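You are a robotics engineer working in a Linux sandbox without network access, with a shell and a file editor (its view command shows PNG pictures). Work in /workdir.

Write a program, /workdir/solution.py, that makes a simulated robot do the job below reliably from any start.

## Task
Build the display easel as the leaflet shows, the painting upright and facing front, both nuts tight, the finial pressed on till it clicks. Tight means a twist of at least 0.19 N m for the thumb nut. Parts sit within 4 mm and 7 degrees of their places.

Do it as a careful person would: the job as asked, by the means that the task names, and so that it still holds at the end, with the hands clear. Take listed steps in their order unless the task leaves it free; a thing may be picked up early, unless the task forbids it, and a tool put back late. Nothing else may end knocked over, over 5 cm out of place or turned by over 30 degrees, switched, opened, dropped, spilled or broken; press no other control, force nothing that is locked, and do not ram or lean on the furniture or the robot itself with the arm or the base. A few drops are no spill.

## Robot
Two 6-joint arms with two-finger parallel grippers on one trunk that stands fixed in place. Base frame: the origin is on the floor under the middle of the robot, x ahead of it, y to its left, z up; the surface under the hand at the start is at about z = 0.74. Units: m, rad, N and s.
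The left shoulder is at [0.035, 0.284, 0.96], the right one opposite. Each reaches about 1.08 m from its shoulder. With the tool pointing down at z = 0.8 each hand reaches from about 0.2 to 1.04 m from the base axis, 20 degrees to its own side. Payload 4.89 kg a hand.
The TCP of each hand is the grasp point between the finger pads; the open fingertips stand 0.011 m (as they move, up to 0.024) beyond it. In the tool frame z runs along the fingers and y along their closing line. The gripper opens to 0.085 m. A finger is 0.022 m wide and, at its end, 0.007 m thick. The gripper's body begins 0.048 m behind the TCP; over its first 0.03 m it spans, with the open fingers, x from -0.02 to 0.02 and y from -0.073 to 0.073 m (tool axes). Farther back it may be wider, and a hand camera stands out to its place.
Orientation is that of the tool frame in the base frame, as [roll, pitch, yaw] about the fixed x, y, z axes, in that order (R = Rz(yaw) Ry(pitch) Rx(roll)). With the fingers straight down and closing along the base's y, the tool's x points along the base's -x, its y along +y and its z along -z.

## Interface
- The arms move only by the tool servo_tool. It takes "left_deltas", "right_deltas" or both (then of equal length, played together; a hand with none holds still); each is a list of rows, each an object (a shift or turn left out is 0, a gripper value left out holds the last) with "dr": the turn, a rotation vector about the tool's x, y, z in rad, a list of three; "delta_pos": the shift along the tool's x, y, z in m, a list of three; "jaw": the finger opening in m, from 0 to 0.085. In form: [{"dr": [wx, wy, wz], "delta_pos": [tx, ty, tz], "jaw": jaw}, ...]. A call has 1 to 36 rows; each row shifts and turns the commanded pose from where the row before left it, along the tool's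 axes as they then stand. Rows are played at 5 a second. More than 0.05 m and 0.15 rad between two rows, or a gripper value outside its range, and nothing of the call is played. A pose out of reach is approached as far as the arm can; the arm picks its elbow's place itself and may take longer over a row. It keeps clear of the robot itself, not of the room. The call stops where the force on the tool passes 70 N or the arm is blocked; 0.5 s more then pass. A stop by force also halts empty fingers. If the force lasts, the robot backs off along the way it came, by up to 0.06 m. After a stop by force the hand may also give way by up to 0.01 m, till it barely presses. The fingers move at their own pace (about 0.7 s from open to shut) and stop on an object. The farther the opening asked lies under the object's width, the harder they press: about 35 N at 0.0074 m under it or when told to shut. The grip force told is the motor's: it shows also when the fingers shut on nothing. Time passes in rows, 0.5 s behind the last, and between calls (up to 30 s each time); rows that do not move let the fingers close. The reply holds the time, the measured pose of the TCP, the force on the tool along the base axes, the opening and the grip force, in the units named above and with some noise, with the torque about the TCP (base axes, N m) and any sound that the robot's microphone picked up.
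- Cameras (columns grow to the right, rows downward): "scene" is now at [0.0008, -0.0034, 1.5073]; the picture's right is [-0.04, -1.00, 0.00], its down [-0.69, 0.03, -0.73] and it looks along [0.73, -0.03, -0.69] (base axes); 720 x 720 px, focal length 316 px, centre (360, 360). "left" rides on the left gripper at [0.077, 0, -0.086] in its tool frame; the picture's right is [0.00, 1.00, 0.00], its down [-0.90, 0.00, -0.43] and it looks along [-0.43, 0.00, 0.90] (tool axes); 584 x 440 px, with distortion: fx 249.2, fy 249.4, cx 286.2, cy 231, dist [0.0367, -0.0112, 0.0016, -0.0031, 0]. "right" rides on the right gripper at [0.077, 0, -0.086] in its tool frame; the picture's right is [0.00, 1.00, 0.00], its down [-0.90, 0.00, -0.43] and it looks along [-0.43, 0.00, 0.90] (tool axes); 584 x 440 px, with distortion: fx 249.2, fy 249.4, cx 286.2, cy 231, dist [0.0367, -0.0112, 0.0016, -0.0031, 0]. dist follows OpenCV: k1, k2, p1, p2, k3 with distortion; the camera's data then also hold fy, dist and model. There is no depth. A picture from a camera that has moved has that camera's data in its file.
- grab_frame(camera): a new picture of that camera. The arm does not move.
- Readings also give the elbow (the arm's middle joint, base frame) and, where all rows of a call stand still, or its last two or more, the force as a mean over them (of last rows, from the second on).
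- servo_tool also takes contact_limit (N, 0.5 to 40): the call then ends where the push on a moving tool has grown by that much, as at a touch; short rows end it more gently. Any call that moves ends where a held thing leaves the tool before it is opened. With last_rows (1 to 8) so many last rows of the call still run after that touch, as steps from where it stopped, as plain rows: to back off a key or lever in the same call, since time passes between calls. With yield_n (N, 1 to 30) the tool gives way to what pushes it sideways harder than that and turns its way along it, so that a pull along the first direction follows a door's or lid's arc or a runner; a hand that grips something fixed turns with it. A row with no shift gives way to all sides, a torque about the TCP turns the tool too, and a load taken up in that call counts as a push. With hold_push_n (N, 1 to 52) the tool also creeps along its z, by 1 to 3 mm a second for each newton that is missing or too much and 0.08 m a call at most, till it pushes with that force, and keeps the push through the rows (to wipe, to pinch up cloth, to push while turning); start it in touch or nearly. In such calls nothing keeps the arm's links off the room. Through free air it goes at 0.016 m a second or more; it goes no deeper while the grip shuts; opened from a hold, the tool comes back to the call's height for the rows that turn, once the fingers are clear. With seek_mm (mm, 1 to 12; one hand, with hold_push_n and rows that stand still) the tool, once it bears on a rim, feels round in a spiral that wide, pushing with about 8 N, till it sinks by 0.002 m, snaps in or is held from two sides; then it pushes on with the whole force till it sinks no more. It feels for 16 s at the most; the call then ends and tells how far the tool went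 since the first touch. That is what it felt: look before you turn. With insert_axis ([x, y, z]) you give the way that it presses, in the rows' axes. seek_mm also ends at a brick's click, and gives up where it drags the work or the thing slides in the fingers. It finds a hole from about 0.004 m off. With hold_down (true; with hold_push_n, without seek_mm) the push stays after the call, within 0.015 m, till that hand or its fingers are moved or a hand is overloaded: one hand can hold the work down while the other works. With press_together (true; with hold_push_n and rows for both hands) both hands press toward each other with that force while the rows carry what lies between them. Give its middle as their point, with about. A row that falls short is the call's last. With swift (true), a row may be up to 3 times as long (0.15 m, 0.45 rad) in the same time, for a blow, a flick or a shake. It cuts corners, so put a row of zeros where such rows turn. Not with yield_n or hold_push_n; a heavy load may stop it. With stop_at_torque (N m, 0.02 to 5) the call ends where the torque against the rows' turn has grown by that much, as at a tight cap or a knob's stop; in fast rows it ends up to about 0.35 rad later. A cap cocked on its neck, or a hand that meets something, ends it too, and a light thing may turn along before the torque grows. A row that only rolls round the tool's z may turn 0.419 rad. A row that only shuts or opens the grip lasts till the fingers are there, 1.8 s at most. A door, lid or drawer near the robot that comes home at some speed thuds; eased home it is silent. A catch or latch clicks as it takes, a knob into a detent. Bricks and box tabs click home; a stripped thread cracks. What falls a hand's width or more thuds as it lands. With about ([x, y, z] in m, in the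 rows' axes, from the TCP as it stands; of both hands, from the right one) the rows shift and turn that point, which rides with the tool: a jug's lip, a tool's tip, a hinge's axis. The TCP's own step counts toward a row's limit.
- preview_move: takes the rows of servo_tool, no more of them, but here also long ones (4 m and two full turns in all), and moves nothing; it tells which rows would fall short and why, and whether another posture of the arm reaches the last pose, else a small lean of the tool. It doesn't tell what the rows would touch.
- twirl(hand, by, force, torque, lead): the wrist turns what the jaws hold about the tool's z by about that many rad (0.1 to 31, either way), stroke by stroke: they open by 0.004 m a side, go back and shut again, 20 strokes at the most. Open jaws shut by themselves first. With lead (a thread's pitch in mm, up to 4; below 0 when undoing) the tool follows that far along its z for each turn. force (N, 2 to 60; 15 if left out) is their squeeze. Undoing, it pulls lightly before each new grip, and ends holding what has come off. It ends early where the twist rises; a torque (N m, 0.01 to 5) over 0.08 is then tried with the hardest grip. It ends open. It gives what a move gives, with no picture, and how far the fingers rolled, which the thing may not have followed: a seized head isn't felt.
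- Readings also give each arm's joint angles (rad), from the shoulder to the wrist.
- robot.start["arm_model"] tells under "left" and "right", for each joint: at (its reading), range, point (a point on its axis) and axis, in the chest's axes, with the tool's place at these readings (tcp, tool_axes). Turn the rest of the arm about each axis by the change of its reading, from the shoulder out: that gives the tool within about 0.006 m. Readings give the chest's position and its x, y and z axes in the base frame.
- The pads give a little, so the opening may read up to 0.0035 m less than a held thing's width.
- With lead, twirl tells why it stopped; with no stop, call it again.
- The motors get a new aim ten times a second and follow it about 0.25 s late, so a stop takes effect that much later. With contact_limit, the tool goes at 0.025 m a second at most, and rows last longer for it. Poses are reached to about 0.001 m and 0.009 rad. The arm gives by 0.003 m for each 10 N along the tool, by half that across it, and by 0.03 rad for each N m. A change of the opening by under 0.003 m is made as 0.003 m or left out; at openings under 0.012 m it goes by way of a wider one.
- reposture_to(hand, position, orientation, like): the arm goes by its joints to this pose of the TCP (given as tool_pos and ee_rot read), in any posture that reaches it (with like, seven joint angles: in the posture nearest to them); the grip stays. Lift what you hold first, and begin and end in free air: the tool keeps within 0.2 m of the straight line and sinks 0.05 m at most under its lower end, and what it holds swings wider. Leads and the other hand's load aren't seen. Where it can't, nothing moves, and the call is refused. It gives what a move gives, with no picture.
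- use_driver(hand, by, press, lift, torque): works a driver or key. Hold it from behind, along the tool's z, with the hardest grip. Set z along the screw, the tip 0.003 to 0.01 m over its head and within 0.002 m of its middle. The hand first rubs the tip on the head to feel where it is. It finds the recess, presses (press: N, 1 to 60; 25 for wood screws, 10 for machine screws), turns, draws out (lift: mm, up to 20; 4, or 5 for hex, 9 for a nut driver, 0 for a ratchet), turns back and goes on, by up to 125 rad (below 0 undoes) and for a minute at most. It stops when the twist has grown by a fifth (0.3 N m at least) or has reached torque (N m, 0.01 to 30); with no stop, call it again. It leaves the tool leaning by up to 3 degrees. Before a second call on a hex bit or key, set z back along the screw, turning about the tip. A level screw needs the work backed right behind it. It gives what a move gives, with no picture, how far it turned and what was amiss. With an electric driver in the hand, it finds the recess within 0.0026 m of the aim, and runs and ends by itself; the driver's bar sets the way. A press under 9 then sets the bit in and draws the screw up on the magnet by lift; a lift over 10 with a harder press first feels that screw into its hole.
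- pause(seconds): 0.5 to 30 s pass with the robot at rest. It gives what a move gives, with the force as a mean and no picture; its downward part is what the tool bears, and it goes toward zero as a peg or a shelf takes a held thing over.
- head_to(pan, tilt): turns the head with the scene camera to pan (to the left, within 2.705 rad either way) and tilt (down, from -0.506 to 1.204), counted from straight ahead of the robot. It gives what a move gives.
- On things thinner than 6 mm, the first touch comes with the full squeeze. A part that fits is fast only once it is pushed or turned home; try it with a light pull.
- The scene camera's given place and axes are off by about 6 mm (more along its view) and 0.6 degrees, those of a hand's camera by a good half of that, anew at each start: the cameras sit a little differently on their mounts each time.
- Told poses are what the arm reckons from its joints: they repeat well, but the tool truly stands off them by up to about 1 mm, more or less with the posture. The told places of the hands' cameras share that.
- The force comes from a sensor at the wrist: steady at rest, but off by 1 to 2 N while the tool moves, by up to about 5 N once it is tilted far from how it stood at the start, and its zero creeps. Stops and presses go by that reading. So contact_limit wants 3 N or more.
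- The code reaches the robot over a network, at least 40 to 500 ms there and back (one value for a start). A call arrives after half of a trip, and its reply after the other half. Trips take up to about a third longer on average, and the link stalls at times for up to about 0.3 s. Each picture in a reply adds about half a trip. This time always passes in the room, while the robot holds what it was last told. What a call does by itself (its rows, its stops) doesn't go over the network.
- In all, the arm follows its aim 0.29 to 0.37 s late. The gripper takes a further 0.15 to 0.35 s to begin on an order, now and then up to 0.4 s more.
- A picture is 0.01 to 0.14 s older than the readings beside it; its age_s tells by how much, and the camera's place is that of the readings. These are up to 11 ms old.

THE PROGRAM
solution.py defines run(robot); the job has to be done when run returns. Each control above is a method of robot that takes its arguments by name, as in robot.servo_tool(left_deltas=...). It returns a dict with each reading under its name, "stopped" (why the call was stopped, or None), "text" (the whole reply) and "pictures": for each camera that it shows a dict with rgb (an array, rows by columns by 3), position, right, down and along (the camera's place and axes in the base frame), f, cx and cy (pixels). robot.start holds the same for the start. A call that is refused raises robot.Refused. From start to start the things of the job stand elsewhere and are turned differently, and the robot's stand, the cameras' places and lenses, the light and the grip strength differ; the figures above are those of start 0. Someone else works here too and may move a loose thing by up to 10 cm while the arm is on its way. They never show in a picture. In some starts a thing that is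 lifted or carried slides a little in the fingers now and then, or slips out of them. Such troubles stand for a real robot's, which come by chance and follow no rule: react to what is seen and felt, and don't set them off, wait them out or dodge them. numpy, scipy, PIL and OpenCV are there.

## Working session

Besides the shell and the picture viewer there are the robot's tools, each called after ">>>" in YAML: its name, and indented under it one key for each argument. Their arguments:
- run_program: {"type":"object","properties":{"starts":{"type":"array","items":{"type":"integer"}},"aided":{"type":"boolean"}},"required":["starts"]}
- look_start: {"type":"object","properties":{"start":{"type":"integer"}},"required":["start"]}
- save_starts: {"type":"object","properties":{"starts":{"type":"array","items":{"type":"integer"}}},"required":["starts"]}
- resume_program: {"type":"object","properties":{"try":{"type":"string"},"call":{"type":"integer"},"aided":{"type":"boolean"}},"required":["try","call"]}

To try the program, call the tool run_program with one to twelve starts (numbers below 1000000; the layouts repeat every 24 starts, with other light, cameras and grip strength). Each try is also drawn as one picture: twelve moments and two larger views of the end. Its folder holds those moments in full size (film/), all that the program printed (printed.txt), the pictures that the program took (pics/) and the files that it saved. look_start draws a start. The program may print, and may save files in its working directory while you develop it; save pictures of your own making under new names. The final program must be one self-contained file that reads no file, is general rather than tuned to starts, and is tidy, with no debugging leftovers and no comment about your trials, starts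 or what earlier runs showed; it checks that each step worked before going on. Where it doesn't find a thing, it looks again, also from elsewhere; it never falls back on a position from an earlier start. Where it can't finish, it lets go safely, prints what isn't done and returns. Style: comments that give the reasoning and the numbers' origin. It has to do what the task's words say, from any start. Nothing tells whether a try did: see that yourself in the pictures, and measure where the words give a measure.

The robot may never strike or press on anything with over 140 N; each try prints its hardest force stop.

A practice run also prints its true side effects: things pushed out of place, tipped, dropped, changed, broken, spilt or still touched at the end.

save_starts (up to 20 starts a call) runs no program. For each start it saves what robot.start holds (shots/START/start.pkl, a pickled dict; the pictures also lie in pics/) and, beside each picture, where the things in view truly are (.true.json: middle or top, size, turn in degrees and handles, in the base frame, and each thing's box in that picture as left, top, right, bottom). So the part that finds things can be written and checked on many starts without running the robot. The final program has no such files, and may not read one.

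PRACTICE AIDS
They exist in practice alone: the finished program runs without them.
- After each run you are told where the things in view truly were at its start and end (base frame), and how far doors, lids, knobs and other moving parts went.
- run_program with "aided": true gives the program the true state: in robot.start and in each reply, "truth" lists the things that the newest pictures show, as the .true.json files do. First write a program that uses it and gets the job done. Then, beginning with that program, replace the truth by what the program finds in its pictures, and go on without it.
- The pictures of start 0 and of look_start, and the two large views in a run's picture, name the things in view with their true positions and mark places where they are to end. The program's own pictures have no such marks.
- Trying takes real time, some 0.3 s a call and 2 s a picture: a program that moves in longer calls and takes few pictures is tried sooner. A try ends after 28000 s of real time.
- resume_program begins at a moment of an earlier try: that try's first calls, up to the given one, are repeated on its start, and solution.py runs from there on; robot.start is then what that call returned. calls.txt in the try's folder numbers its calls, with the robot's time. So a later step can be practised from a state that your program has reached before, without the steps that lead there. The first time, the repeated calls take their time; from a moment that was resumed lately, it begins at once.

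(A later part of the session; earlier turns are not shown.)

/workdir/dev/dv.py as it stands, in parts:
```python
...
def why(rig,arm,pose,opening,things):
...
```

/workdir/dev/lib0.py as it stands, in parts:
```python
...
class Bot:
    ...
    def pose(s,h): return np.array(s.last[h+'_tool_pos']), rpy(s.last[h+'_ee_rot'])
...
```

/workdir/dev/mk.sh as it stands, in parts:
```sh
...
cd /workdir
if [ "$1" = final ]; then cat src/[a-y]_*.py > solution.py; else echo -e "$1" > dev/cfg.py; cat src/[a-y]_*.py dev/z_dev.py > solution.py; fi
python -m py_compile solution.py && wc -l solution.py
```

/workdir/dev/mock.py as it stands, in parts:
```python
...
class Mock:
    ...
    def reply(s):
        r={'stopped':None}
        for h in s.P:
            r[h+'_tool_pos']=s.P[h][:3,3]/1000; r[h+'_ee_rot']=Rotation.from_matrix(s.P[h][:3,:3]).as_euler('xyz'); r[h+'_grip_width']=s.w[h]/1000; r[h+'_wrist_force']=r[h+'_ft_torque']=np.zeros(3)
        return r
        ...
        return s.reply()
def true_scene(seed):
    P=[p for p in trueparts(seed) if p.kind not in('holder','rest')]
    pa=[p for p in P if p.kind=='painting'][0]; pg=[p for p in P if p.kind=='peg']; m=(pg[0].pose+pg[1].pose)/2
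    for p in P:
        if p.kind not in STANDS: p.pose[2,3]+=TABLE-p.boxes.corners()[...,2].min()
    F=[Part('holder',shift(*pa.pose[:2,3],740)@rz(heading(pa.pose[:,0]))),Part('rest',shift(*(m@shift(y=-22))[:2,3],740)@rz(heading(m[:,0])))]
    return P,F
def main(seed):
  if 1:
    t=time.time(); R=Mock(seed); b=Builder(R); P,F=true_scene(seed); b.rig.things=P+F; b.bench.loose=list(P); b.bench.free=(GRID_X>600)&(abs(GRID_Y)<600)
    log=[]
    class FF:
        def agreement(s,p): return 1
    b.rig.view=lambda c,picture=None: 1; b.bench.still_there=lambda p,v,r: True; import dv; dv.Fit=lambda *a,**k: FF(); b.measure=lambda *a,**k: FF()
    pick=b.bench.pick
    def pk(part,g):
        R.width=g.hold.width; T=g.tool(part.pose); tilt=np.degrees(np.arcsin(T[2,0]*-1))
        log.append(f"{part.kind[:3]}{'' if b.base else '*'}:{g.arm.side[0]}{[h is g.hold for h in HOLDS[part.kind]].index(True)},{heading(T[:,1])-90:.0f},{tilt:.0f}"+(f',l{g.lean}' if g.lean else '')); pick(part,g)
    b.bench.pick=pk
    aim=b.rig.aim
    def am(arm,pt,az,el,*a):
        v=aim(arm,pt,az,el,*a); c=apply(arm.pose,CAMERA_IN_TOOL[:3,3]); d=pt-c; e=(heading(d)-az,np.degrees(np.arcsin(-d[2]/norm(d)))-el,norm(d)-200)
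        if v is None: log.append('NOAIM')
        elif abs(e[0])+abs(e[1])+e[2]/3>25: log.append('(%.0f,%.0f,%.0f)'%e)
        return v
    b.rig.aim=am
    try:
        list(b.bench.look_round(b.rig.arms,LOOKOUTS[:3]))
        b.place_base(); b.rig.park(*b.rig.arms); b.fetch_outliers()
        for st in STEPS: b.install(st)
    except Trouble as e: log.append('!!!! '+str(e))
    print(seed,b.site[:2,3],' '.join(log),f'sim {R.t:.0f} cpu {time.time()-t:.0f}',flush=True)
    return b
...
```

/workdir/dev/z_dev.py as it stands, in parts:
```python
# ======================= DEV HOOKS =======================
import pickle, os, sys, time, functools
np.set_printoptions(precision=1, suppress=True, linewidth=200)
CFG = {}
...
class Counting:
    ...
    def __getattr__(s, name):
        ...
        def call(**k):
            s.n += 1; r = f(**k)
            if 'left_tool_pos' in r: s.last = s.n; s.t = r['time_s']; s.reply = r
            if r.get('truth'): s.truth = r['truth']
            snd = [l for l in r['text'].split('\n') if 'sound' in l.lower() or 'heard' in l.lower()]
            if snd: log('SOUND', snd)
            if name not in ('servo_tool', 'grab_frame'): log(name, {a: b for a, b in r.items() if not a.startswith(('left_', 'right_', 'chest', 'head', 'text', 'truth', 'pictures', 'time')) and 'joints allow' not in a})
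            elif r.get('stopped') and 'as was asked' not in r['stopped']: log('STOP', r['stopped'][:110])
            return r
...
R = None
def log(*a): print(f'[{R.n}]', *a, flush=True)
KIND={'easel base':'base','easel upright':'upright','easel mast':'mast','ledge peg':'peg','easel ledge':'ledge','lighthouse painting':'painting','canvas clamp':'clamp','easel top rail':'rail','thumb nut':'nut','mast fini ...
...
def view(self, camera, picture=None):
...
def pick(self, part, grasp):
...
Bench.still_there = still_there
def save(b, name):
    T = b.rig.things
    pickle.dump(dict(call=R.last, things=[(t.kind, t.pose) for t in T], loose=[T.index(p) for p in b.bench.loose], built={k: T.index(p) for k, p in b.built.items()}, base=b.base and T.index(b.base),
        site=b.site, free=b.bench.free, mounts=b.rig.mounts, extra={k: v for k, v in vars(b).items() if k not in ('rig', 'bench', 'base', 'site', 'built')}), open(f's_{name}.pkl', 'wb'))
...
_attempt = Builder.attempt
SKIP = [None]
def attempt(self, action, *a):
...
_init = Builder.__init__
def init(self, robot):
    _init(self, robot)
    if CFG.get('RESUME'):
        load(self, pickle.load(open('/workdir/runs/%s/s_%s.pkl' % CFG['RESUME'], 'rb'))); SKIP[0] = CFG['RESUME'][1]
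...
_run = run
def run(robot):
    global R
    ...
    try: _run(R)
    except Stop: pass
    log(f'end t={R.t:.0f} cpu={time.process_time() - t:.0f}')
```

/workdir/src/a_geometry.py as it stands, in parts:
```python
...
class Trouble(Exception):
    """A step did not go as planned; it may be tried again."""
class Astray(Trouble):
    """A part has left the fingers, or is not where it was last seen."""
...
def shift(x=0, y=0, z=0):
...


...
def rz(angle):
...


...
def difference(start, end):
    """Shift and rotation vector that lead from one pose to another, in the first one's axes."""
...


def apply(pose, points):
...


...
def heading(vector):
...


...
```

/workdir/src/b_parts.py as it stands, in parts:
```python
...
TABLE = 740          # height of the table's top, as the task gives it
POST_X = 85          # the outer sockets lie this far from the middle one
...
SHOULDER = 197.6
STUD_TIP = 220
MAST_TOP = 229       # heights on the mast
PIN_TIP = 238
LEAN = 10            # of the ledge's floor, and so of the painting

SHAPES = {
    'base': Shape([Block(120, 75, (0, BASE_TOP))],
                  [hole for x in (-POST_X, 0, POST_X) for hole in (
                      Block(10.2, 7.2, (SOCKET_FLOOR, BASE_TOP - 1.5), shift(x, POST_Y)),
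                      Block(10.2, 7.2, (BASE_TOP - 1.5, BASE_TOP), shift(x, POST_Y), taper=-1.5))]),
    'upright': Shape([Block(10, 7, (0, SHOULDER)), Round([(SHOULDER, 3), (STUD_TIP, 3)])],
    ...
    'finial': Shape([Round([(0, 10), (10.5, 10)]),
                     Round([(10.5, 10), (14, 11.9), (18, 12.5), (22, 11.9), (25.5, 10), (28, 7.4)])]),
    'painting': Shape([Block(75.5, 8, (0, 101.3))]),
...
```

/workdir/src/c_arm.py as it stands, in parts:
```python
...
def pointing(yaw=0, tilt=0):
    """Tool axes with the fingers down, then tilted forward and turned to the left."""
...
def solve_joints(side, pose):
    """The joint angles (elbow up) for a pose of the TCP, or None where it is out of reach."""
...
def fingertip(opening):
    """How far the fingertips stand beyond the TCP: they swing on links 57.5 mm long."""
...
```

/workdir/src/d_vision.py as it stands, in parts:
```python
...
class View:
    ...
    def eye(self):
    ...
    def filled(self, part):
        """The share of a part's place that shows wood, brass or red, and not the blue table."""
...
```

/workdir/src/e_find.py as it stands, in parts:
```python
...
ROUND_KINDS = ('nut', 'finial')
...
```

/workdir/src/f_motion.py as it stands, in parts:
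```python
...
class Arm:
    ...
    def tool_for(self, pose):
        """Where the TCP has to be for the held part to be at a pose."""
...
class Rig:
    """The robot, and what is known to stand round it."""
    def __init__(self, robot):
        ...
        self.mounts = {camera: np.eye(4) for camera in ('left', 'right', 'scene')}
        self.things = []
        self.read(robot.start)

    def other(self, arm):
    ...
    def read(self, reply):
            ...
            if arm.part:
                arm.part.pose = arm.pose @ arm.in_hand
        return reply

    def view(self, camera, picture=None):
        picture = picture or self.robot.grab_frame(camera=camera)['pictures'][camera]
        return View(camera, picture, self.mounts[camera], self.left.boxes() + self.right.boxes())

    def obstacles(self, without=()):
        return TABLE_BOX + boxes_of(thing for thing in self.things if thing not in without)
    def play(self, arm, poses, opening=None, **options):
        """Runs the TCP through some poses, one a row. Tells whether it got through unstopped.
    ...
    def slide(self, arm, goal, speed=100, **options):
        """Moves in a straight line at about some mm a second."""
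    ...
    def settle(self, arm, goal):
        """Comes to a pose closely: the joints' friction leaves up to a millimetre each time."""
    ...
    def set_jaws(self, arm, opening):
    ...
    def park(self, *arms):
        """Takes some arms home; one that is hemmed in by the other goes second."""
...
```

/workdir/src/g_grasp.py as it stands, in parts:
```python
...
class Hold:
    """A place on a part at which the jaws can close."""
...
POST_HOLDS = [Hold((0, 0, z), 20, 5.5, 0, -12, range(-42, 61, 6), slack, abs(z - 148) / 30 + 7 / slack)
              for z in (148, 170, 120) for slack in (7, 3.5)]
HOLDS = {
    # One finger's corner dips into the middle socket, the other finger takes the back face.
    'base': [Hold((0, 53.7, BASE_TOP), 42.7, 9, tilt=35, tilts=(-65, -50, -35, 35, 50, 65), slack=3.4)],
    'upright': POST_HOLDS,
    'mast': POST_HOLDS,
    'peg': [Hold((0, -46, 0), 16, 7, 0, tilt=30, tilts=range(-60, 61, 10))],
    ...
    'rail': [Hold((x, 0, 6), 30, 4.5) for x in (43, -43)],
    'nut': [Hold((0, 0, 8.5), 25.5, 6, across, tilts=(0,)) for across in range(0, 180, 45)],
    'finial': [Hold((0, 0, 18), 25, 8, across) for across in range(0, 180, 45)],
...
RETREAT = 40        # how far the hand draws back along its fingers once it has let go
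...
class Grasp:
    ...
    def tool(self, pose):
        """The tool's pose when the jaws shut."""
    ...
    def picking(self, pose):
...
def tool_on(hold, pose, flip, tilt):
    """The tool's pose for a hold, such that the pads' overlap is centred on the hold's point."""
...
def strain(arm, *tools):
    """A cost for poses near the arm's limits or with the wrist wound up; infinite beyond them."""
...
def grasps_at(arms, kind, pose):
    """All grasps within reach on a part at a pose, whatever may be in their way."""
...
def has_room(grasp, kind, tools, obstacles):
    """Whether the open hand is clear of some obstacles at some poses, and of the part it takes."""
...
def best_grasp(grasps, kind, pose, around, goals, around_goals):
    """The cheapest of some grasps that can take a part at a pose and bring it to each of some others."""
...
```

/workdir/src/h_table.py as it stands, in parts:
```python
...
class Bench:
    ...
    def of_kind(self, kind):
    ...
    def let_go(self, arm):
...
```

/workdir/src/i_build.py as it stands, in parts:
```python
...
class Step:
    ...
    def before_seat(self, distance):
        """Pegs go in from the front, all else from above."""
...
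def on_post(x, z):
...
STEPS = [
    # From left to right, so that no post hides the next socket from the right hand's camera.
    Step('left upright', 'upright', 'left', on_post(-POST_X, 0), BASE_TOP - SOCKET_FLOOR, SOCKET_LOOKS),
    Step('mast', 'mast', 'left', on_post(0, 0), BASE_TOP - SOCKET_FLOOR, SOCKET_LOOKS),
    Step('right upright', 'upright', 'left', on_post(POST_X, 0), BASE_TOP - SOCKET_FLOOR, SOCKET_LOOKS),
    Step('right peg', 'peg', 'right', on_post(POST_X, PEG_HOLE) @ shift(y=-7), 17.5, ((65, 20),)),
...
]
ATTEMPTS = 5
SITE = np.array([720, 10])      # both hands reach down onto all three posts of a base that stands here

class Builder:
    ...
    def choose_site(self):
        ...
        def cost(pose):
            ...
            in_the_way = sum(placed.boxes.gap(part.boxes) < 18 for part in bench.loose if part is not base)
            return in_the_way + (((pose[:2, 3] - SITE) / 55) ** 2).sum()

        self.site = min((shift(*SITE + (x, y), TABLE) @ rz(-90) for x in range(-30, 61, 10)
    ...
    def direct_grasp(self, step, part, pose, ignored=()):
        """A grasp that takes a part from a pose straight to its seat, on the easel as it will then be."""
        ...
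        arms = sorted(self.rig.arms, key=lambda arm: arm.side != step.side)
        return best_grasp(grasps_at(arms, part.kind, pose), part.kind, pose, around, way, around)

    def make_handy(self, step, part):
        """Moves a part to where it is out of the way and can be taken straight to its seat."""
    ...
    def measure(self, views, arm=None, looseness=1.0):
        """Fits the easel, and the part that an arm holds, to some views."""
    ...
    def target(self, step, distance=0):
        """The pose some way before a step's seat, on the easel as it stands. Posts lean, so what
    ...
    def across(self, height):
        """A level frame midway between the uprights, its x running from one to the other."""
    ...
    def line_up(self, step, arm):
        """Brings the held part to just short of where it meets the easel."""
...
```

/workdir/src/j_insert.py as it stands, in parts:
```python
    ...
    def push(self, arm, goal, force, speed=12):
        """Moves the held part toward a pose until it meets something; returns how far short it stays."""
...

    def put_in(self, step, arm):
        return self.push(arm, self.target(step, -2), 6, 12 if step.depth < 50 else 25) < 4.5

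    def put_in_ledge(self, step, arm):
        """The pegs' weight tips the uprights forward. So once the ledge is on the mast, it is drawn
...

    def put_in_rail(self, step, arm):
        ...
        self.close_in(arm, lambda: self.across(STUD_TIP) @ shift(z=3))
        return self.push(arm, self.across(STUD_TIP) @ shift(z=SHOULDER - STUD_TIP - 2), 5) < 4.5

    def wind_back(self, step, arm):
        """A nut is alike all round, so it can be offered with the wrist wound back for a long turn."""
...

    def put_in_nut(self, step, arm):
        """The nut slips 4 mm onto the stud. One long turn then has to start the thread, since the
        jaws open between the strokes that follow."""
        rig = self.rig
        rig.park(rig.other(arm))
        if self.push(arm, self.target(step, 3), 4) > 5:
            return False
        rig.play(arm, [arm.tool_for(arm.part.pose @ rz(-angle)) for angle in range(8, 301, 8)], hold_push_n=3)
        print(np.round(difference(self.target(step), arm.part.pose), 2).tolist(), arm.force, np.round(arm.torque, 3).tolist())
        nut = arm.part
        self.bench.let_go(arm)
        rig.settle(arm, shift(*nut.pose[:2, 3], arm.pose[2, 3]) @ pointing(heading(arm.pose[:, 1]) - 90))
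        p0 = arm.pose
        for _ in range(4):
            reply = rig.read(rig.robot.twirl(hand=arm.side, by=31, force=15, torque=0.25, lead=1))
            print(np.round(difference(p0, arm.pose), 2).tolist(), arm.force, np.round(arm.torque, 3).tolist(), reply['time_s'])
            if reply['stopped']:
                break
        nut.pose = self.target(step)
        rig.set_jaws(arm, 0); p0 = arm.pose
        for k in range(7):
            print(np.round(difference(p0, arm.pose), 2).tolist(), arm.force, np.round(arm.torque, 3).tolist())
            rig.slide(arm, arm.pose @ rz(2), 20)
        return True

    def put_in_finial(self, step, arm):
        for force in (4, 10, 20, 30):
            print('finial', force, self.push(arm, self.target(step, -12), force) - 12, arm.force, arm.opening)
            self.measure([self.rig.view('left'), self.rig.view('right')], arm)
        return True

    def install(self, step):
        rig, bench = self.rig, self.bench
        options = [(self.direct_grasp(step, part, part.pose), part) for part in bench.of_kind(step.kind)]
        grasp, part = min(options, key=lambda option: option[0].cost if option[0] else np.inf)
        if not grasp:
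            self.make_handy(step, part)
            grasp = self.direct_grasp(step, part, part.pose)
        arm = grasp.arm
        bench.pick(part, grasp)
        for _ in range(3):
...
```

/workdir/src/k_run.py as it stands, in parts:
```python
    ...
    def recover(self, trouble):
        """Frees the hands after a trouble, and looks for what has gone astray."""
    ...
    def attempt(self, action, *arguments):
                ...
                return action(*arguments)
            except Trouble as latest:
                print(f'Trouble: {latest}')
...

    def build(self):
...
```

```bash
cd /workdir; python - <<'EOF'
import re
p='src/f_motion.py'; s=open(p).read()
s=s.replace("""        self.things = []
        self.read(robot.start)
""","""        self.things, self.sounds = [], ''
        self.read(robot.start)
""")
s=s.replace("""                arm.part.pose = arm.pose @ arm.in_hand
        return reply

""","""                arm.part.pose = arm.pose @ arm.in_hand
        self.sounds += str(reply.get('heard') or '')
        return reply

    def steady_force(self, arm):
        return np.array(self.read(self.robot.pause(seconds=0.6))[f'{arm.side}_mean force'])

""")
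open(p,'w').write(s)

p='src/j_insert.py'; s=open(p).read()
a=s.index("    def put_in(self, step, arm):"); b=s.index("    def put_in_ledge")
s=s[:a]+'''    def feel_in(self, arm, mouth, depth):
        """Tries the held part at a close-fitting hole: as measured, then a little to each side."""
        held = arm.in_hand
        for aside in [np.eye(4)] + [shift(*rz(angle)[:3, 0] * 0.9) for angle in (0, 180, 60, 240, 120, 300)]:
            arm.in_hand = held @ aside
            self.rig.settle(arm, arm.tool_for(mouth @ shift(z=2.5)))
            if self.push(arm, mouth @ shift(z=-depth - 2), 4) < 4:
                return True
        arm.in_hand = held
        return False

    def put_in(self, step, arm):
        return self.push(arm, self.target(step, -2), 6, 12 if step.depth < 50 else 25) < 4.5

    def put_in_peg(self, step, arm):
        """A peg that misses its hole pushes the whole easel along, which takes about 3 N."""
        free = self.rig.steady_force(arm)
        self.push(arm, self.target(step, step.depth - 6), 8)
        if (free - self.rig.steady_force(arm)) @ self.base.pose[:3, 1] > 1.8:
            return False
        return self.put_in(step, arm)

'''+s[b:]
a=s.index("        return self.push(arm, self.across(STUD_TIP) @ shift(z=SHOULDER - STUD_TIP - 2), 5) < 4.5"); b=s.index("    def wind_back")
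s=s[:a]+'''        return (self.feel_in(arm, self.across(STUD_TIP), 6)
                and self.push(arm, self.across(STUD_TIP) @ shift(z=SHOULDER - STUD_TIP - 2), 5) < 4.5)

'''+s[b:]
a=s.index("    def put_in_nut")
s=s[:a]+'''    def put_in_nut(self, step, arm):
        """The nut slips 4 mm onto the stud. One long turn then has to start the thread, since the
        jaws open between the strokes that follow. If it has, a light pull lifts the upright."""
        rig = self.rig
        rig.park(rig.other(arm))
        free = rig.steady_force(arm)
        if not self.feel_in(arm, self.target(step, step.depth), 4.5):
            return False
        rig.play(arm, [arm.tool_for(arm.part.pose @ rz(-angle)) for angle in range(8, 301, 8)], hold_push_n=3)
        turned = arm.pose
        rig.slide(arm, shift(z=2.5) @ turned, 10)
        caught = rig.steady_force(arm)[2] < free[2] - 0.8
        rig.slide(arm, turned, 10)
        if not caught:      # turned back all the same, so that lifting it cannot pull the upright out
            rig.play(arm, [arm.tool_for(arm.part.pose @ rz(angle)) for angle in range(8, 301, 8)])
        return caught

    def put_in_finial(self, step, arm):
        self.rig.sounds = ''
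        return self.feel_in(arm, self.target(step, step.depth), step.depth - 2.5)

    # -- Making fast -----------------------------------------------------------------------------

    def reach_down(self, arm, point):
        """Brings the TCP to a point with the fingers straight down, turned as they are."""
        self.rig.settle(arm, shift(*point) @ pointing(heading(arm.pose[:, 1]) - 90))

    def tighten(self, step, arm):
        """Runs a nut down, about five turns. The hand wanders, so it is centred every four strokes.
        The twist is then measured over a last 3 degrees."""
        rig = self.rig
        for _ in range(8):
            self.reach_down(arm, tool_on(HOLDS['nut'][0], self.target(step, 2.5), 0, 0)[:3, 3])
            if rig.read(rig.robot.twirl(hand=arm.side, by=10.4, force=15, torque=TIGHT, lead=1))['stopped']:
                rig.set_jaws(arm, 0)
                holding, slack = arm.opening > 20, arm.torque[2]
                rig.slide(arm, arm.pose @ rz(3), 20)
                twisted = arm.torque[2] - slack
                rig.set_jaws(arm, HOLDS['nut'][0].opening)
                if not holding:
                    raise Astray(self.built[step.name])
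                if twisted > TIGHT:
                    return
        raise Trouble(f'the {step.name} does not get tight')

    def press_home(self, step, arm):
        """The finial would slide in the fingers before it clicks, so their tips press on its top."""
        rig = self.rig
        top = self.target(step, FINIAL_TOP + fingertip(0))[:3, 3]
        self.reach_down(arm, top + (0, 0, 12))
        rig.set_jaws(arm, 0)
        for force in (22, 30, 40):
            rig.slide(arm, shift(z=top[2] - 16 - arm.pose[2, 3]) @ arm.pose, 10, contact_limit=force)
            self.reach_down(arm, top + (0, 0, 5))
            if 'snap' in rig.sounds or 'click' in rig.sounds:
                return
        raise Trouble('the finial does not click')

    # -- One step --------------------------------------------------------------------------------

    def fetch(self, step):
        """Picks up a part for a step; returns the arm that holds it."""
        options = [(self.direct_grasp(step, part, part.pose), part) for part in self.bench.of_kind(step.kind)]
        grasp, part = min(options, key=lambda option: option[0].cost if option[0] else np.inf)
        if not grasp:
            self.make_handy(step, part)
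            grasp = self.direct_grasp(step, part, part.pose)
        self.bench.pick(part, grasp)
        return grasp.arm

    def install(self, step):
        rig, bench = self.rig, self.bench
        arm = self.fetch(step)
        part = arm.part
        for _ in range(3):
            if step.kind == 'nut':
                self.wind_back(step, arm)
            self.line_up(step, arm)
            if getattr(self, f'put_in_{step.kind}', self.put_in)(step, arm):
                break
            rig.slide(arm, arm.tool_for(self.target(step, step.depth + 22)), 30)
        else:
            raise Trouble(f'the {step.name} would not go in')
        bench.let_go(arm)
        bench.loose.remove(part)
        self.built[step.name] = part
        if step.kind in ROUND_KINDS:
            (self.tighten if step.kind == 'nut' else self.press_home)(step, arm)
            part.pose = self.target(step)
        rig.slide(arm, arm.pose @ shift(z=-RETREAT), 60)
        self.check(step, [rig.view('left'), rig.view('right')])
        rig.park(*rig.arms)

    def check(self, step, views):
        self.measure(views)
'''
open(p,'w').write(s)
p='src/i_build.py'; s=open(p).read()
s=s.replace("ATTEMPTS = 5\n","TIGHT = 0.25        # N m: the 0.19 asked for, and twice the sensor's noise\nATTEMPTS = 5\n")
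open(p,'w').write(s)
p='src/b_parts.py'; s=open(p).read()
s=s.replace("PIN_TIP = 238\n","PIN_TIP = 238\nFINIAL_TOP = 28\n").replace("(28, 7.4)","(FINIAL_TOP, 7.4)")
open(p,'w').write(s)

p='dev/z_dev.py'; s=open(p).read()
s=s.replace("def save(b, name):",'''_steady = Rig.steady_force
def steady_force(self, arm):
    r = _steady(self, arm); log(' steady', r); return r
Rig.steady_force = steady_force
_check = Builder.check
def check(self, step, views):
    try: return _check(self, step, views)
    finally:
        if step.name in self.built:
            p = self.built[step.name]; log(' check', step.name, difference(self.base.pose @ step.seat, p.pose), 'fill', np.round([v.filled(p) for v in views], 2).tolist())
Builder.check = check
def final(b):
    R.grab_frame(camera='scene')
    T = [t for t in R.truth or [] if t['name'] in KIND]
    json.dump(R.truth, open('truth_end.json', 'w'))
    B = [t for t in T if t['name'] == 'easel base']
    if not B: return
    P = shift(*np.array(B[0]['centre'][:2]) * 1000, TABLE) @ rz(B[0]['yaw']); out = []
    for st in STEPS:
        m = apply(st.seat, SHAPES[st.kind].middle); c = [(apply(inv(P), np.array(t['centre']) * 1000) - m, t) for t in T if KIND[t['name']] == st.kind]
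        if c and st.name in b.built:
            d, t = min(c, key=lambda c: norm(c[0]))
            out.append(f"{st.name}{d.round().astype(int).tolist()}t{t['tilt']:.0f}".replace(' ', '') + ('' if st.kind in ROUND_KINDS else f"y{(t['yaw'] - B[0]['yaw'] + 90) % 180 - 90:.0f}"))
    log('FINAL', ' '.join(out))
def save(b, name):''')
s=s.replace("import pickle, os,","import json, pickle, os,")
s=s.replace("    _init(self, robot)\n","    _init(self, robot); BB.append(self)\n").replace("SKIP = [None]","SKIP = [None]; BB = []")
s=s.replace("    except Stop: pass\n","    except Stop: pass\n    if R.start.get('truth'): final(BB[0])\n")
s=s.replace("            if name not in ('servo_tool', 'grab_frame')","            if name not in ('servo_tool', 'grab_frame', 'pause')")
s=s.replace("if 'left_tool_pos' in r: s.last","if 'left_tool_pos' in r and name == 'servo_tool' and 'deltas' in str(list(k)) and [x for v in k.values() if isinstance(v, list) for x in v if abs(x.get('dr', [0, 0, 0])[2] - 0.0175) < 1e-4 and len(v) == 3]: log(' twist', r['left_ft_torque'], r['right_ft_torque'])\n            if 'left_tool_pos' in r: s.last")
open(p,'w').write(s)

p='dev/mock.py'; s=open(p).read()
s=s.replace("def true_scene","    def pause(s,**k): return s.reply()\n    def twirl(s,**k): return s.reply()\ndef true_scene")
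s=s.replace("r[h+'_wrist_force']=r[h+'_ft_torque']","r[h+'_wrist_force']=r[h+'_mean force']=r[h+'_ft_torque']")
s=s.replace("    aim=b.rig.aim\n","    pin=b.put_in_nut; b.put_in_nut=lambda st,arm: (b.rig.park(b.rig.other(arm)),True)[1]; b.tighten=b.press_home=b.check=lambda *a: None\n    aim=b.rig.aim\n")
open(p,'w').write(s)
EOF
export OMP_NUM_THREADS=1 OPENBLAS_NUM_THREADS=1; dev/mk.sh "ATTEMPTS=1\nRESUME=('018_start4','rail')"; cd dev; (timeout 550 python mock.py $(seq 0 11) > o1.txt 2>&1 &  timeout 550 python mock.py $(seq 12 23) > o2.txt 2>&1; wait); cat o1.txt o2.txt | awk '{print $1,$2,$3,$4, $(NF-3),$(NF-2),$(NF-1),$NF}'; grep -c '!!!!' o1.txt o2.txt; grep -c NOAIM o1.txt o2.txt
```

```text
1770 solution.py
0 [720. -20.] bas*:l0,13,35 sim 629 cpu 21
1 [720. 10.] bas*:l0,-30,35 sim 666 cpu 23
2 [700. -10.] rai*:r1,88,0 sim 664 cpu 24
3 [720. 0.] bas*:r0,60,35 sim 664 cpu 24
4 [720. 10.] upr*:l0,-8,-12 sim 647 cpu 22
5 [720. -10.] upr*:l0,3,-12 sim 694 cpu 25
6 [720. -10.] bas*:r0,-21,35 sim 633 cpu 20
7 [720. 10.] bas*:l0,-3,35 sim 643 cpu 20
8 [720. 10.] bas*:l0,78,35 sim 625 cpu 24
9 [720. 10.] led*:r1,-86,0 sim 655 cpu 27
10 [720. 10.] cla*:r0,18,10 sim 658 cpu 27
11 [720. 40.] bas*:l0,-6,35 sim 655 cpu 24
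12 [720. 40.] bas*:l0,-2,35 sim 651 cpu 22
13 [720. 10.] bas*:r0,-258,35 sim 603 cpu 19
14 [720. -40.] led*:r1,-10,0 sim 90 cpu 17
15 [720. 10.] rai*:r1,87,0 sim 670 cpu 23
16 [770. 20.] bas*:r0,-5,35 sim 674 cpu 26
17 [720. -30.] bas*:r0,-86,35 sim 99 cpu 14
18 [720. 10.] bas*:l0,-88,35 sim 697 cpu 24
19 [720. -10.] upr*:l0,-4,-6 sim 664 cpu 25
20 [720. 10.] led*:r1,82,0 sim 128 cpu 6
21 [720. 40.] cla*:l0,-137,10 sim 656 cpu 26
22 [720. 10.] upr*:l0,0,-12 sim 666 cpu 32
23 [720. 10.] upr*:l0,23,-6 sim 674 cpu 26
o1.txt:0
o2.txt:3
o1.txt:0
o2.txt:0
```

>>> resume_program:
  try: "runs/018_start4"
  call: 391
  aided: true

```text
start 4: the program ran to its end; ended at 1315 s after 198 calls; force stops 0; side effects: none; picture: runs/022_start4/film.png
truly, at the start (base frame, m): easel base middle [0.808, -0.054, 0.756], turned 20.0 degrees; easel upright middle [0.777, 0.099, 0.747], turned -98.0 degrees; easel upright middle [0.862, 0.209, 0.747], turned -88.0 degrees; easel mast middle [0.835, 0.265, 0.747], turned -88.0 degrees; ledge peg middle [0.893, -0.363, 0.751], turned -128.0 degrees; ledge peg middle [0.864, -0.401, 0.751], turned -128.0 degrees; easel ledge middle [0.706, -0.463, 0.751], turned 89.0 degrees; lighthouse painting middle [0.968, -0.265, 0.797], turned -80.0 degrees; canvas clamp middle [0.703, -0.28, 0.752], turned -111.0 degrees; easel top rail middle [0.775, -0.334, 0.746], turned -91.0 degrees; thumb nut middle [0.789, 0.356, 0.747], turned -141.0 degrees; thumb nut middle [0.855, 0.309, 0.747], turned -96.0 degrees; mast finial middle [0.973, 0.345, 0.754], turned -124.0 degrees; peg rest middle [0.875, -0.38, 0.745], turned -128.0 degrees; canvas holder middle [0.968, -0.265, 0.752], turned -80.0 degrees
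truly, at the end (base frame, m): easel base middle [0.706, -0.049, 0.756], turned -90.0 degrees; easel upright middle [0.731, 0.035, 0.858], turned -91.0 degrees; easel upright middle [0.73, -0.134, 0.858], turned -92.0 degrees; easel mast middle [0.73, -0.05, 0.867], turned -90.0 degrees; ledge peg middle [0.704, 0.036, 0.798], turned -91.0 degrees; ledge peg middle [0.704, -0.134, 0.798], turned -92.0 degrees; easel ledge middle [0.717, -0.05, 0.815], turned -90.0 degrees; lighthouse painting middle [0.708, -0.053, 0.865], turned -90.0 degrees; canvas clamp middle [0.719, -0.05, 0.92], turned -90.0 degrees; easel top rail middle [0.729, -0.05, 0.951], turned 90.0 degrees; thumb nut middle [0.731, 0.035, 0.964], turned -87.0 degrees; thumb nut middle [0.73, -0.134, 0.964], turned -78.0 degrees; mast finial middle [0.729, -0.05, 0.99], turned 148.0 degrees; peg rest middle [0.877, -0.378, 0.745], turned -128.0 degrees
402, 'strokes': 4}
[455] twirl {'stopped': 'the twist at the wrist rose to the torque asked for', 'fingers rolled': 1.466, 'strokes': 3}
[457]  twist [-0.05, 0.03, 0.37] [0.18, 0.01, -0.03]
[461]  meas nut 0.70 e[1,1,1] hand  base [ 0.   0.1 -0.3] 0.61
[461]  check left nut [-0.1 -1.9  0.2  0.7 -0.7  0. ] fill [0.6, 0.0]
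[462] == done leftnut call 462 t=952
[462] pick nut left 3 [855. 310. 747.] z [ 0.  0. -1.]  t=952
[471]  held 25.6
[475] pick nut right 0 [640. 275. 747.] z [ 0.  0. -1.]  t=976
[486]  held 25.6
[494]  meas nut 0.49 e[0,0,1] hand [ 0.2 -0.1  0.6 -0.  -0.  -0. ] base [ 0.4 -0.1  0.1] 0.67
[500]  meas nut 0.61 e[0,0,0] hand [ 0.  -0.1 -0.6 -0.  -0.   0. ] base [ 0.1 -0.2  0. ] 0.61
[506]  meas nut 0.59 e[-1,0,0] hand [ 0.  -0.  -0.2 -0.   0.   0. ] base [-0.1 -0.   0. ] 0.62
[508]  steady [-1.  -1.4 -0.5]
[510]  push short 2.1 dF [ 0.  -0.2  1.2]
[514]  steady [-0.2 -1.1 -3.1]
[521] twirl {'stopped': None, 'fingers rolled': 10.402, 'strokes': 5}
[526] twirl {'stopped': None, 'fingers rolled': 10.402, 'strokes': 5}
[528] twirl {'stopped': None, 'fingers rolled': 10.402, 'strokes': 4}
[533] twirl {'stopped': 'the twist at the wrist rose to the torque asked for', 'fingers rolled': 2.007, 'strokes': 3}
[535]  twist [0.06, 0.01, 0.02] [0.24, -0.02, 0.27]
[539]  meas nut 0.84 e[1,0,-1] hand  base [0.1 1.2 0.1] 0.54
[539]  check right nut [-0.3 -0.8 -1.  -0.3  0.   0. ] fill [0.0, 1.0]
[540] == done rightnut call 540 t=1240
[540] pick finial left 3 [973. 346. 754.] z [ 0.1  0.1 -1. ]  t=1240
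[542]  look True 0.44 fill 1.00 [0.2 0.6 0. ]
[544]  look True 0.41 fill 1.00 [-0.2  0.1  0. ]
[547]  look True 0.33 fill 1.00 [0.3 0.2 0. ]
[549]  held 24.3
[556]  meas finial 0.44 e[0,1,-1] hand [-1.4 -1.   0.2  0.   0.   0. ] base [-0.3 -1.4 -0.4] 0.75
[562]  meas finial 0.40 e[0,0,0] hand [-0.  -0.  -0.3  0.  -0.   0. ] base [-0.2 -0.2 -0. ] 0.76
[568]  meas finial 0.42 e[0,0,0] hand [ 0.   0.   0.2  0.  -0.   0. ] base [-0.2 -0.1  0. ] 0.75
[572]  push short 0.1 dF [ 0.5 -0.7  0.5]
[579] SOUND ['heard: snap']
[586]  meas finial 0.46 e[-1,1,0] hand  base [-0.2 -0.3 -0. ] 0.77
[586]  check finial [ 0.9 -2.  -0.7 -0.4 -0.3  0. ] fill [1.0, 1.0]
[588] == done finial call 588 t=1315
[589] FINAL leftupright[1,0,0]t0y-1 mast[1,-1,0]t1y0 rightupright[0,-1,0]t0y-2 rightpeg[0,-2,-2]t94y-2 leftpeg[0,-2,-2]t94y-1 ledge[1,0,-1]t3y0 painting[4,-2,0]t83y0 clamp[1,-2,2]t2y0 rail[1,-2,-1]t0y0 leftnut[1,0,-1]t0 rightnut[0,-1,-1]t0 finial[1,-2,-1]t1
[589] end t=1315 cpu=18
```

```bash
cd /workdir; grep '!!!!' dev/o2.txt | cut -c1-600; head -24 runs/022_start4/printed.txt | cut -c1-160; head -c 1500 runs/022_start4/truth_end.json
```

```text
14 [720. -40.] led*:r1,-10,0 bas*:r0,7,35 !!!! no way to move the nut sim 90 cpu 17
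17 [720. -30.] bas*:r0,-86,35 nut:l3,32,0 !!!! no way to move the nut sim 99 cpu 14
20 [720.  10.] led*:r1,82,0 bas*:l0,-3,35 mas:l0,3,6 cla:r2,-5,20 !!!! no way to move the nut sim 128 cpu 6
[391] pick nut left 3 [790. 357. 747.] z [ 0.  0. -1.]  t=698
[400]  held 25.6
[407]  meas nut 0.38 e[-1,0,0] hand [ 0.8  0.4 -0.1  0.   0.   0. ] base [-0.8  0.9  0.1] 0.61
[413]  meas nut 0.44 e[-1,1,0] hand [ 0.1  0.1 -0.1 -0.  -0.   0. ] base [-0.2 -0.1  0.1] 0.60
[419]  meas nut 0.39 e[-1,1,1] hand [ 0.  -0.1  0.4 -0.   0.  -0. ] base [-0.2  0.2  0. ] 0.60
[424]  meas nut 0.44 e[-1,1,1] hand [ 0.1  0.2  0.1 -0.  -0.   0. ] base [-0.  -0.3 -0. ] 0.57
[426]  steady [ 0.3  0.3 -0.6]
[431]  push short 2.4 dF [-0.2  0.1  0.9]
[435]  steady [ 0.4  0.2 -2.3]
[442] twirl {'stopped': None, 'fingers rolled': 10.402, 'strokes': 5}
[445] twirl {'stopped': None, 'fingers rolled': 10.402, 'strokes': 5}
[450] twirl {'stopped': None, 'fingers rolled': 10.402, 'strokes': 4}
[455] twirl {'stopped': 'the twist at the wrist rose to the torque asked for', 'fingers rolled': 1.466, 'strokes': 3}
[457]  twist [-0.05, 0.03, 0.37] [0.18, 0.01, -0.03]
[461]  meas nut 0.70 e[1,1,1] hand  base [ 0.   0.1 -0.3] 0.61
[461]  check left nut [-0.1 -1.9  0.2  0.7 -0.7  0. ] fill [0.6, 0.0]
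[462] == done leftnut call 462 t=952
[462] pick nut left 3 [855. 310. 747.] z [ 0.  0. -1.]  t=952
[471]  held 25.6
[475] pick nut right 0 [640. 275. 747.] z [ 0.  0. -1.]  t=976
[486]  held 25.6
[494]  meas nut 0.49 e[0,0,1] hand [ 0.2 -0.1  0.6 -0.  -0.  -0. ] base [ 0.4 -0.1  0.1] 0.67
[500]  meas nut 0.61 e[0,0,0] hand [ 0.  -0.1 -0.6 -0.  -0.   0. ] base [ 0.1 -0.2  0. ] 0.61
[506]  meas nut 0.59 e[-1,0,0] hand [ 0.  -0.  -0.2 -0.   0.   0. ] base [-0.1 -0.   0. ] 0.62
[{"name": "easel base", "centre": [0.706, -0.049, 0.756], "size": [0.24, 0.15, 0.032], "yaw": -90.0, "tilt": 0, "foot_top_z": [0.74, 0.772]}, {"name": "easel upright", "centre": [0.731, 0.035, 0.858], "size": [0.02, 0.014, 0.22], "yaw": -91.0, "tilt": 0, "foot_top_z": [0.748, 0.968]}, {"name": "easel upright", "centre": [0.73, -0.134, 0.858], "size": [0.02, 0.014, 0.22], "yaw": -92.0, "tilt": 0, "foot_top_z": [0.748, 0.968]}, {"name": "easel mast", "centre": [0.73, -0.05, 0.867], "size": [0.02, 0.014, 0.238], "yaw": -90.0, "tilt": 1, "foot_top_z": [0.748, 0.986]}, {"name": "ledge peg", "centre": [0.704, 0.036, 0.798], "size": [0.016, 0.016, 0.071], "yaw": -91.0, "tilt": 94, "foot_top_z": [0.785, 0.81]}, {"name": "ledge peg", "centre": [0.704, -0.134, 0.798], "size": [0.016, 0.016, 0.071], "yaw": -92.0, "tilt": 94, "foot_top_z": [0.786, 0.81]}, {"name": "easel ledge", "centre": [0.717, -0.05, 0.815], "size": [0.22, 0.059, 0.022], "yaw": -90.0, "tilt": 3, "foot_top_z": [0.803, 0.828]}, {"name": "lighthouse painting", "centre": [0.708, -0.053, 0.865], "size": [0.152, 0.102, 0.017], "yaw": -90.0, "tilt": 83, "foot_top_z": [0.813, 0.916]}, {"name": "canvas clamp", "centre": [0.719, -0.05, 0.92], "size": [0.052, 0.052, 0.024], "yaw": -90.0, "tilt": 2, "foot_top_z": [0.907, 0.933]}, {"name": "easel top rail",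 "centre": [0.729, -0.05, 0.951], "size": [0.21, 0.03, 0.012], "yaw": 90.0, "tilt": 0, "foot_top_z": [0.945, 0.957]}, {"name": "thumb nut", "centre": [0.731, 0.035, 0.964], "siz
```

View /workdir/runs/022_start4/film.png

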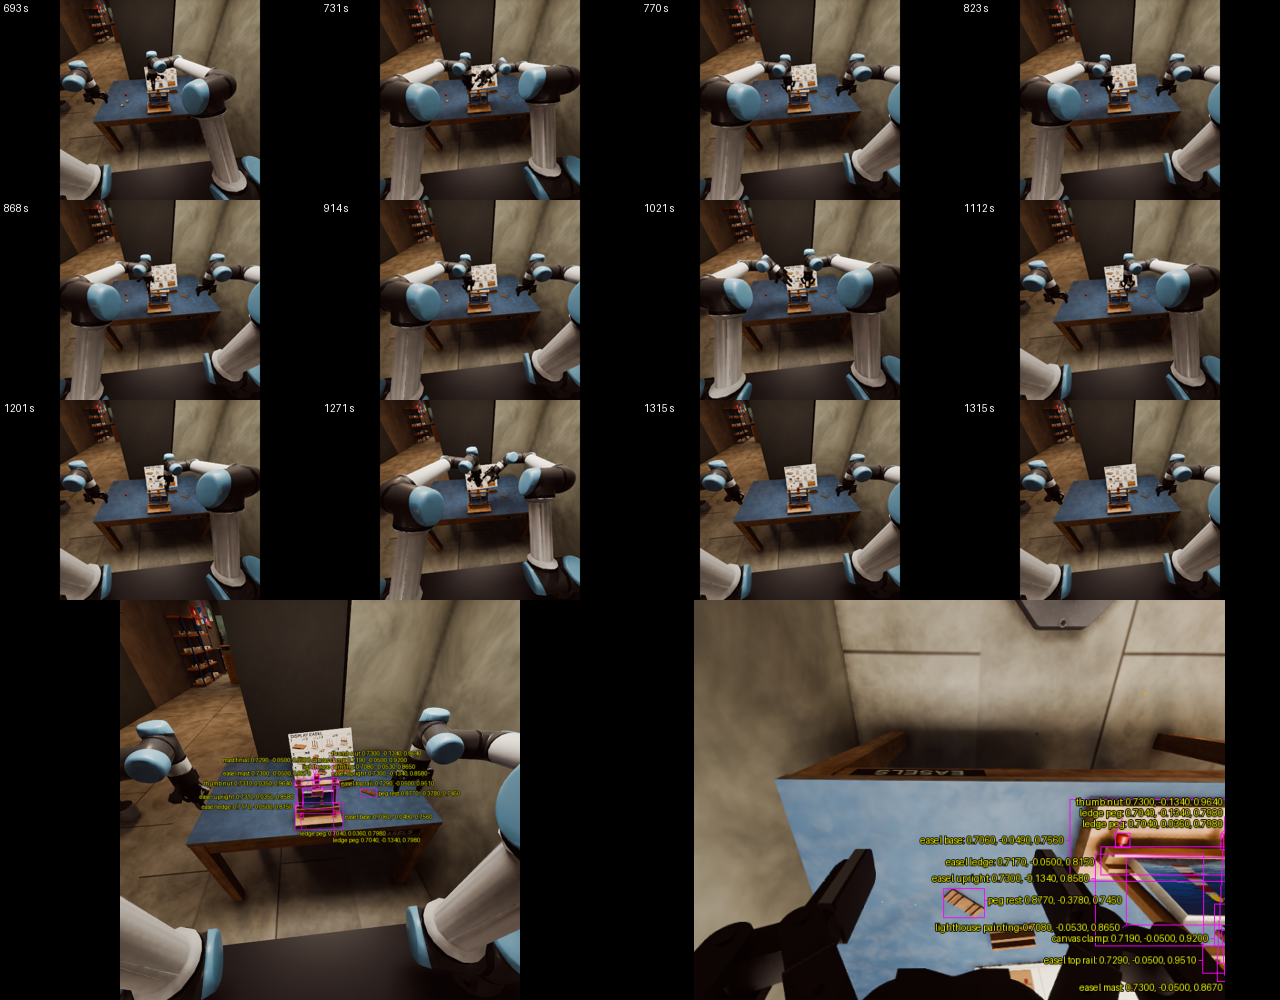

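```bash
cd /workdir/dev; export OMP_NUM_THREADS=1 OPENBLAS_NUM_THREADS=1; cat > t.py <<'EOF'
from mock import *
for s in (14,17,20):
    b=main(s)
    for p in b.bench.of_kind('nut'):
        gs=list(grasps_at(b.rig.arms,'nut',p.pose)); ar=b.rig.obstacles([p])
        print(p.middle,len(gs),sum(has_room(g,'nut',g.picking(p.pose),ar) for g in gs),[bool(b.direct_grasp(st,p,p.pose,b.bench.loose)) for st in STEPS[9:11]])
        if gs: print({why(b.rig,g.arm,g.tool(p.pose),g.hold.opening,[t for t in b.rig.things if t is not p]) for g in gs[:40]}.pop())
EOF
python t.py
```

```text
14 [720. -40.] led*:r1,-10,0 bas*:r0,7,35 !!!! no way to move the nut sim 90 cpu 16
[772. 515. 747.] 48 48 [True, False]
m62 fing 4 table, body 60 base, link 60 base
[732. 459. 747.] 46 46 [True, False]
m71 fing 4 table, body 60 base, link 60 base
17 [720. -30.] bas*:r0,-86,35 nut:l3,32,0 !!!! no way to move the nut sim 99 cpu 14
[ 640. -200.  747.] 94 94 [True, True]
m40 fing 4 table, body 47 base, link 60 base
[977. 244. 747.] 0 0 [False, False]
20 [720.  10.] led*:r1,82,0 bas*:l0,-3,35 mas:l0,3,6 cla:r2,-5,20 !!!! no way to move the nut sim 128 cpu 6
[709. 419. 747.] 46 46 [True, True]
m30 fing 4 table, body 60 base, link 60 base
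[1049.  371.  747.] 0 0 [False, False]
```

```bash
cd /workdir/dev; export OMP_NUM_THREADS=1 OPENBLAS_NUM_THREADS=1; cat > t.py <<'EOF'
from mock import *
print('     ',list(range(-60,81,10)))
for x in range(680,791,10):
    row=[]
    for y in range(-60,81,10):
        T=tool_on(HOLDS['nut'][0],shift(x,y,740)@rz(-90)@STEPS[10].before_seat(STEPS[10].depth+25),0,0)
        j=solve_joints('left',T); row.append('  -' if j is None else '%3.0f'%j[2])
    print(x,'  ',' '.join(row))
EOF
python t.py
```

```text
      [-60, -50, -40, -30, -20, -10, 0, 10, 20, 30, 40, 50, 60, 70, 80]
680     19  24  28  31  34  37  39  42  44  46  48  50  51  53  55
690     12  18  23  27  30  33  36  39  41  43  45  47  49  50  52
700      -  10  17  22  26  29  32  35  38  40  42  44  46  48  50
710      -   -   8  16  21  25  28  32  34  37  39  41  43  45  47
720      -   -   -   4  14  20  24  27  30  33  36  38  40  42  44
730      -   -   -   -   -  12  18  22  26  29  32  34  37  39  41
740      -   -   -   -   -   -   9  16  21  24  28  31  33  35  38
750      -   -   -   -   -   -   -   1  13  19  23  26  29  32  34
760      -   -   -   -   -   -   -   -   -   9  16  20  24  27  30
770      -   -   -   -   -   -   -   -   -   -   -  13  18  22  25
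780      -   -   -   -   -   -   -   -   -   -   -   -   8  15  19
790      -   -   -   -   -   -   -   -   -   -   -   -   -   -  10
```

```bash
cd /workdir; python - <<'EOF'
p='src/g_grasp.py'; s=open(p).read()
s=s.replace("""              for z in (148, 170, 120) for slack in (7, 3.5)]
""","""              for z in (148, 170, 120) for slack in (7, 3.5)]
POST_HOLDS += [Hold((0, 0, z), 14, 8.5, 90, -12, range(-42, 61, 6), cost=3) for z in (148, 170)]    # on its edge
""")
s=s.replace("across, tilts=(0,)) for across","across, tilts=range(-30, 31, 15)) for across")
open(p,'w').write(s)
p='src/i_build.py'; s=open(p).read()
s=s.replace("""            return in_the_way + (((pose[:2, 3] - SITE) / 55) ** 2).sum()
""","""            # The nuts lie on the left, so it saves handing one over if that hand reaches both studs.
            far_stud = tool_on(HOLDS['nut'][0], pose @ on_post(POST_X, STUD_TIP + 30), 0, 0)
            return in_the_way + min(2, strain(self.rig.left, far_stud)) + (((pose[:2, 3] - SITE) / 55) ** 2).sum()
""")
s=s.replace("""        return best_grasp(grasps_at(arms, part.kind, pose), part.kind, pose, around, way, around)
""","""        # The wrist can only screw a nut on that it holds along its own axis.
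        grasps = (grasp for grasp in grasps_at(arms, part.kind, pose) if part.kind != 'nut' or grasp.in_hand[2, 2] < -0.99)
        return best_grasp(grasps, part.kind, pose, around, way, around)
""")
open(p,'w').write(s)
p='src/j_insert.py'; s=open(p).read()
s=s.replace("""            grasp = self.direct_grasp(step, part, part.pose)
        self.bench.pick""","""            return self.fetch(step)
        self.bench.pick""")
open(p,'w').write(s)
p='src/k_run.py'; s=open(p).read()
s=s.replace("""            except Trouble as latest:""","""            except (Trouble, self.rig.robot.Refused) as latest:""")
a=s.index("def run(robot)")
s=s[:a].rstrip()+'''

    def give_up(self):
        """Lays down what the hands hold, and takes them clear."""
        try:
            self.recover(None)
        except (Trouble, self.rig.robot.Refused) as trouble:
            print(f'Trouble: {trouble}')
        print('Not done: ' + ', '.join(step.name for step in STEPS if step.name not in self.built))


def run(robot):
    builder = Builder(robot)
    try:
        builder.build()
    except (Trouble, robot.Refused):
        builder.give_up()
'''
open(p,'w').write(s)
p='dev/z_dev.py'; s=open(p).read()
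s=s.replace("def log(*a): print(f'[{R.n}]', *a, flush=True)","""_print = print; LOG = open('log.txt', 'w')
def log(*a):
    _print(f'[{R.n}]', *a, flush=True, file=LOG)
    if CFG.get('ECHO') or a[0].startswith(('FINAL', 'Trouble', 'Not done', 'end')): _print(f'[{R.n}]', *a, flush=True)
print = log""")
open(p,'w').write(s)
EOF
export OMP_NUM_THREADS=1 OPENBLAS_NUM_THREADS=1; dev/mk.sh "ATTEMPTS=3"; cd dev; (timeout 550 python mock.py $(seq 0 11) > o1.txt 2>&1 &  timeout 550 python mock.py $(seq 12 23) > o2.txt 2>&1; wait); cat o1.txt o2.txt | awk '{print $1,$2,$3,NF-19, $(NF-2),$NF}' | tr '\n' ';'; grep  '!!!!' o1.txt o2.txt; grep -c NOAIM o1.txt o2.txt
```

```text
1787 solution.py
0 [710. -20.] 1 629 21;1 [720. 10.] 4 666 24;2 [700. -10.] 3 664 24;3 [710. 0.] 4 677 25;4 [720. 10.] 2 647 21;5 [700. -10.] 3 693 25;6 [700. -10.] 1 633 21;7 [720. 10.] 2 643 20;8 [720. 10.] 1 625 20;9 [720. 10.] 3 655 22;10 [720. 10.] 3 658 25;11 [720. 40.] 2 655 24;12 [720. 40.] 3 651 21;13 [720. 10.] 1 603 19;14 [720. 60.] 2 621 20;15 [720. 10.] 3 670 22;16 [720. 10.] 3 654 21;17 [690. -30.] 2 651 22;18 [720. 10.] 4 697 23;19 [700. -10.] 3 669 25;20 [720. 10.] 5 697 24;21 [720. 40.] 3 656 23;22 [720. 10.] 3 666 27;23 [720. 10.] 3 674 24;o1.txt:0
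o2.txt:0
```

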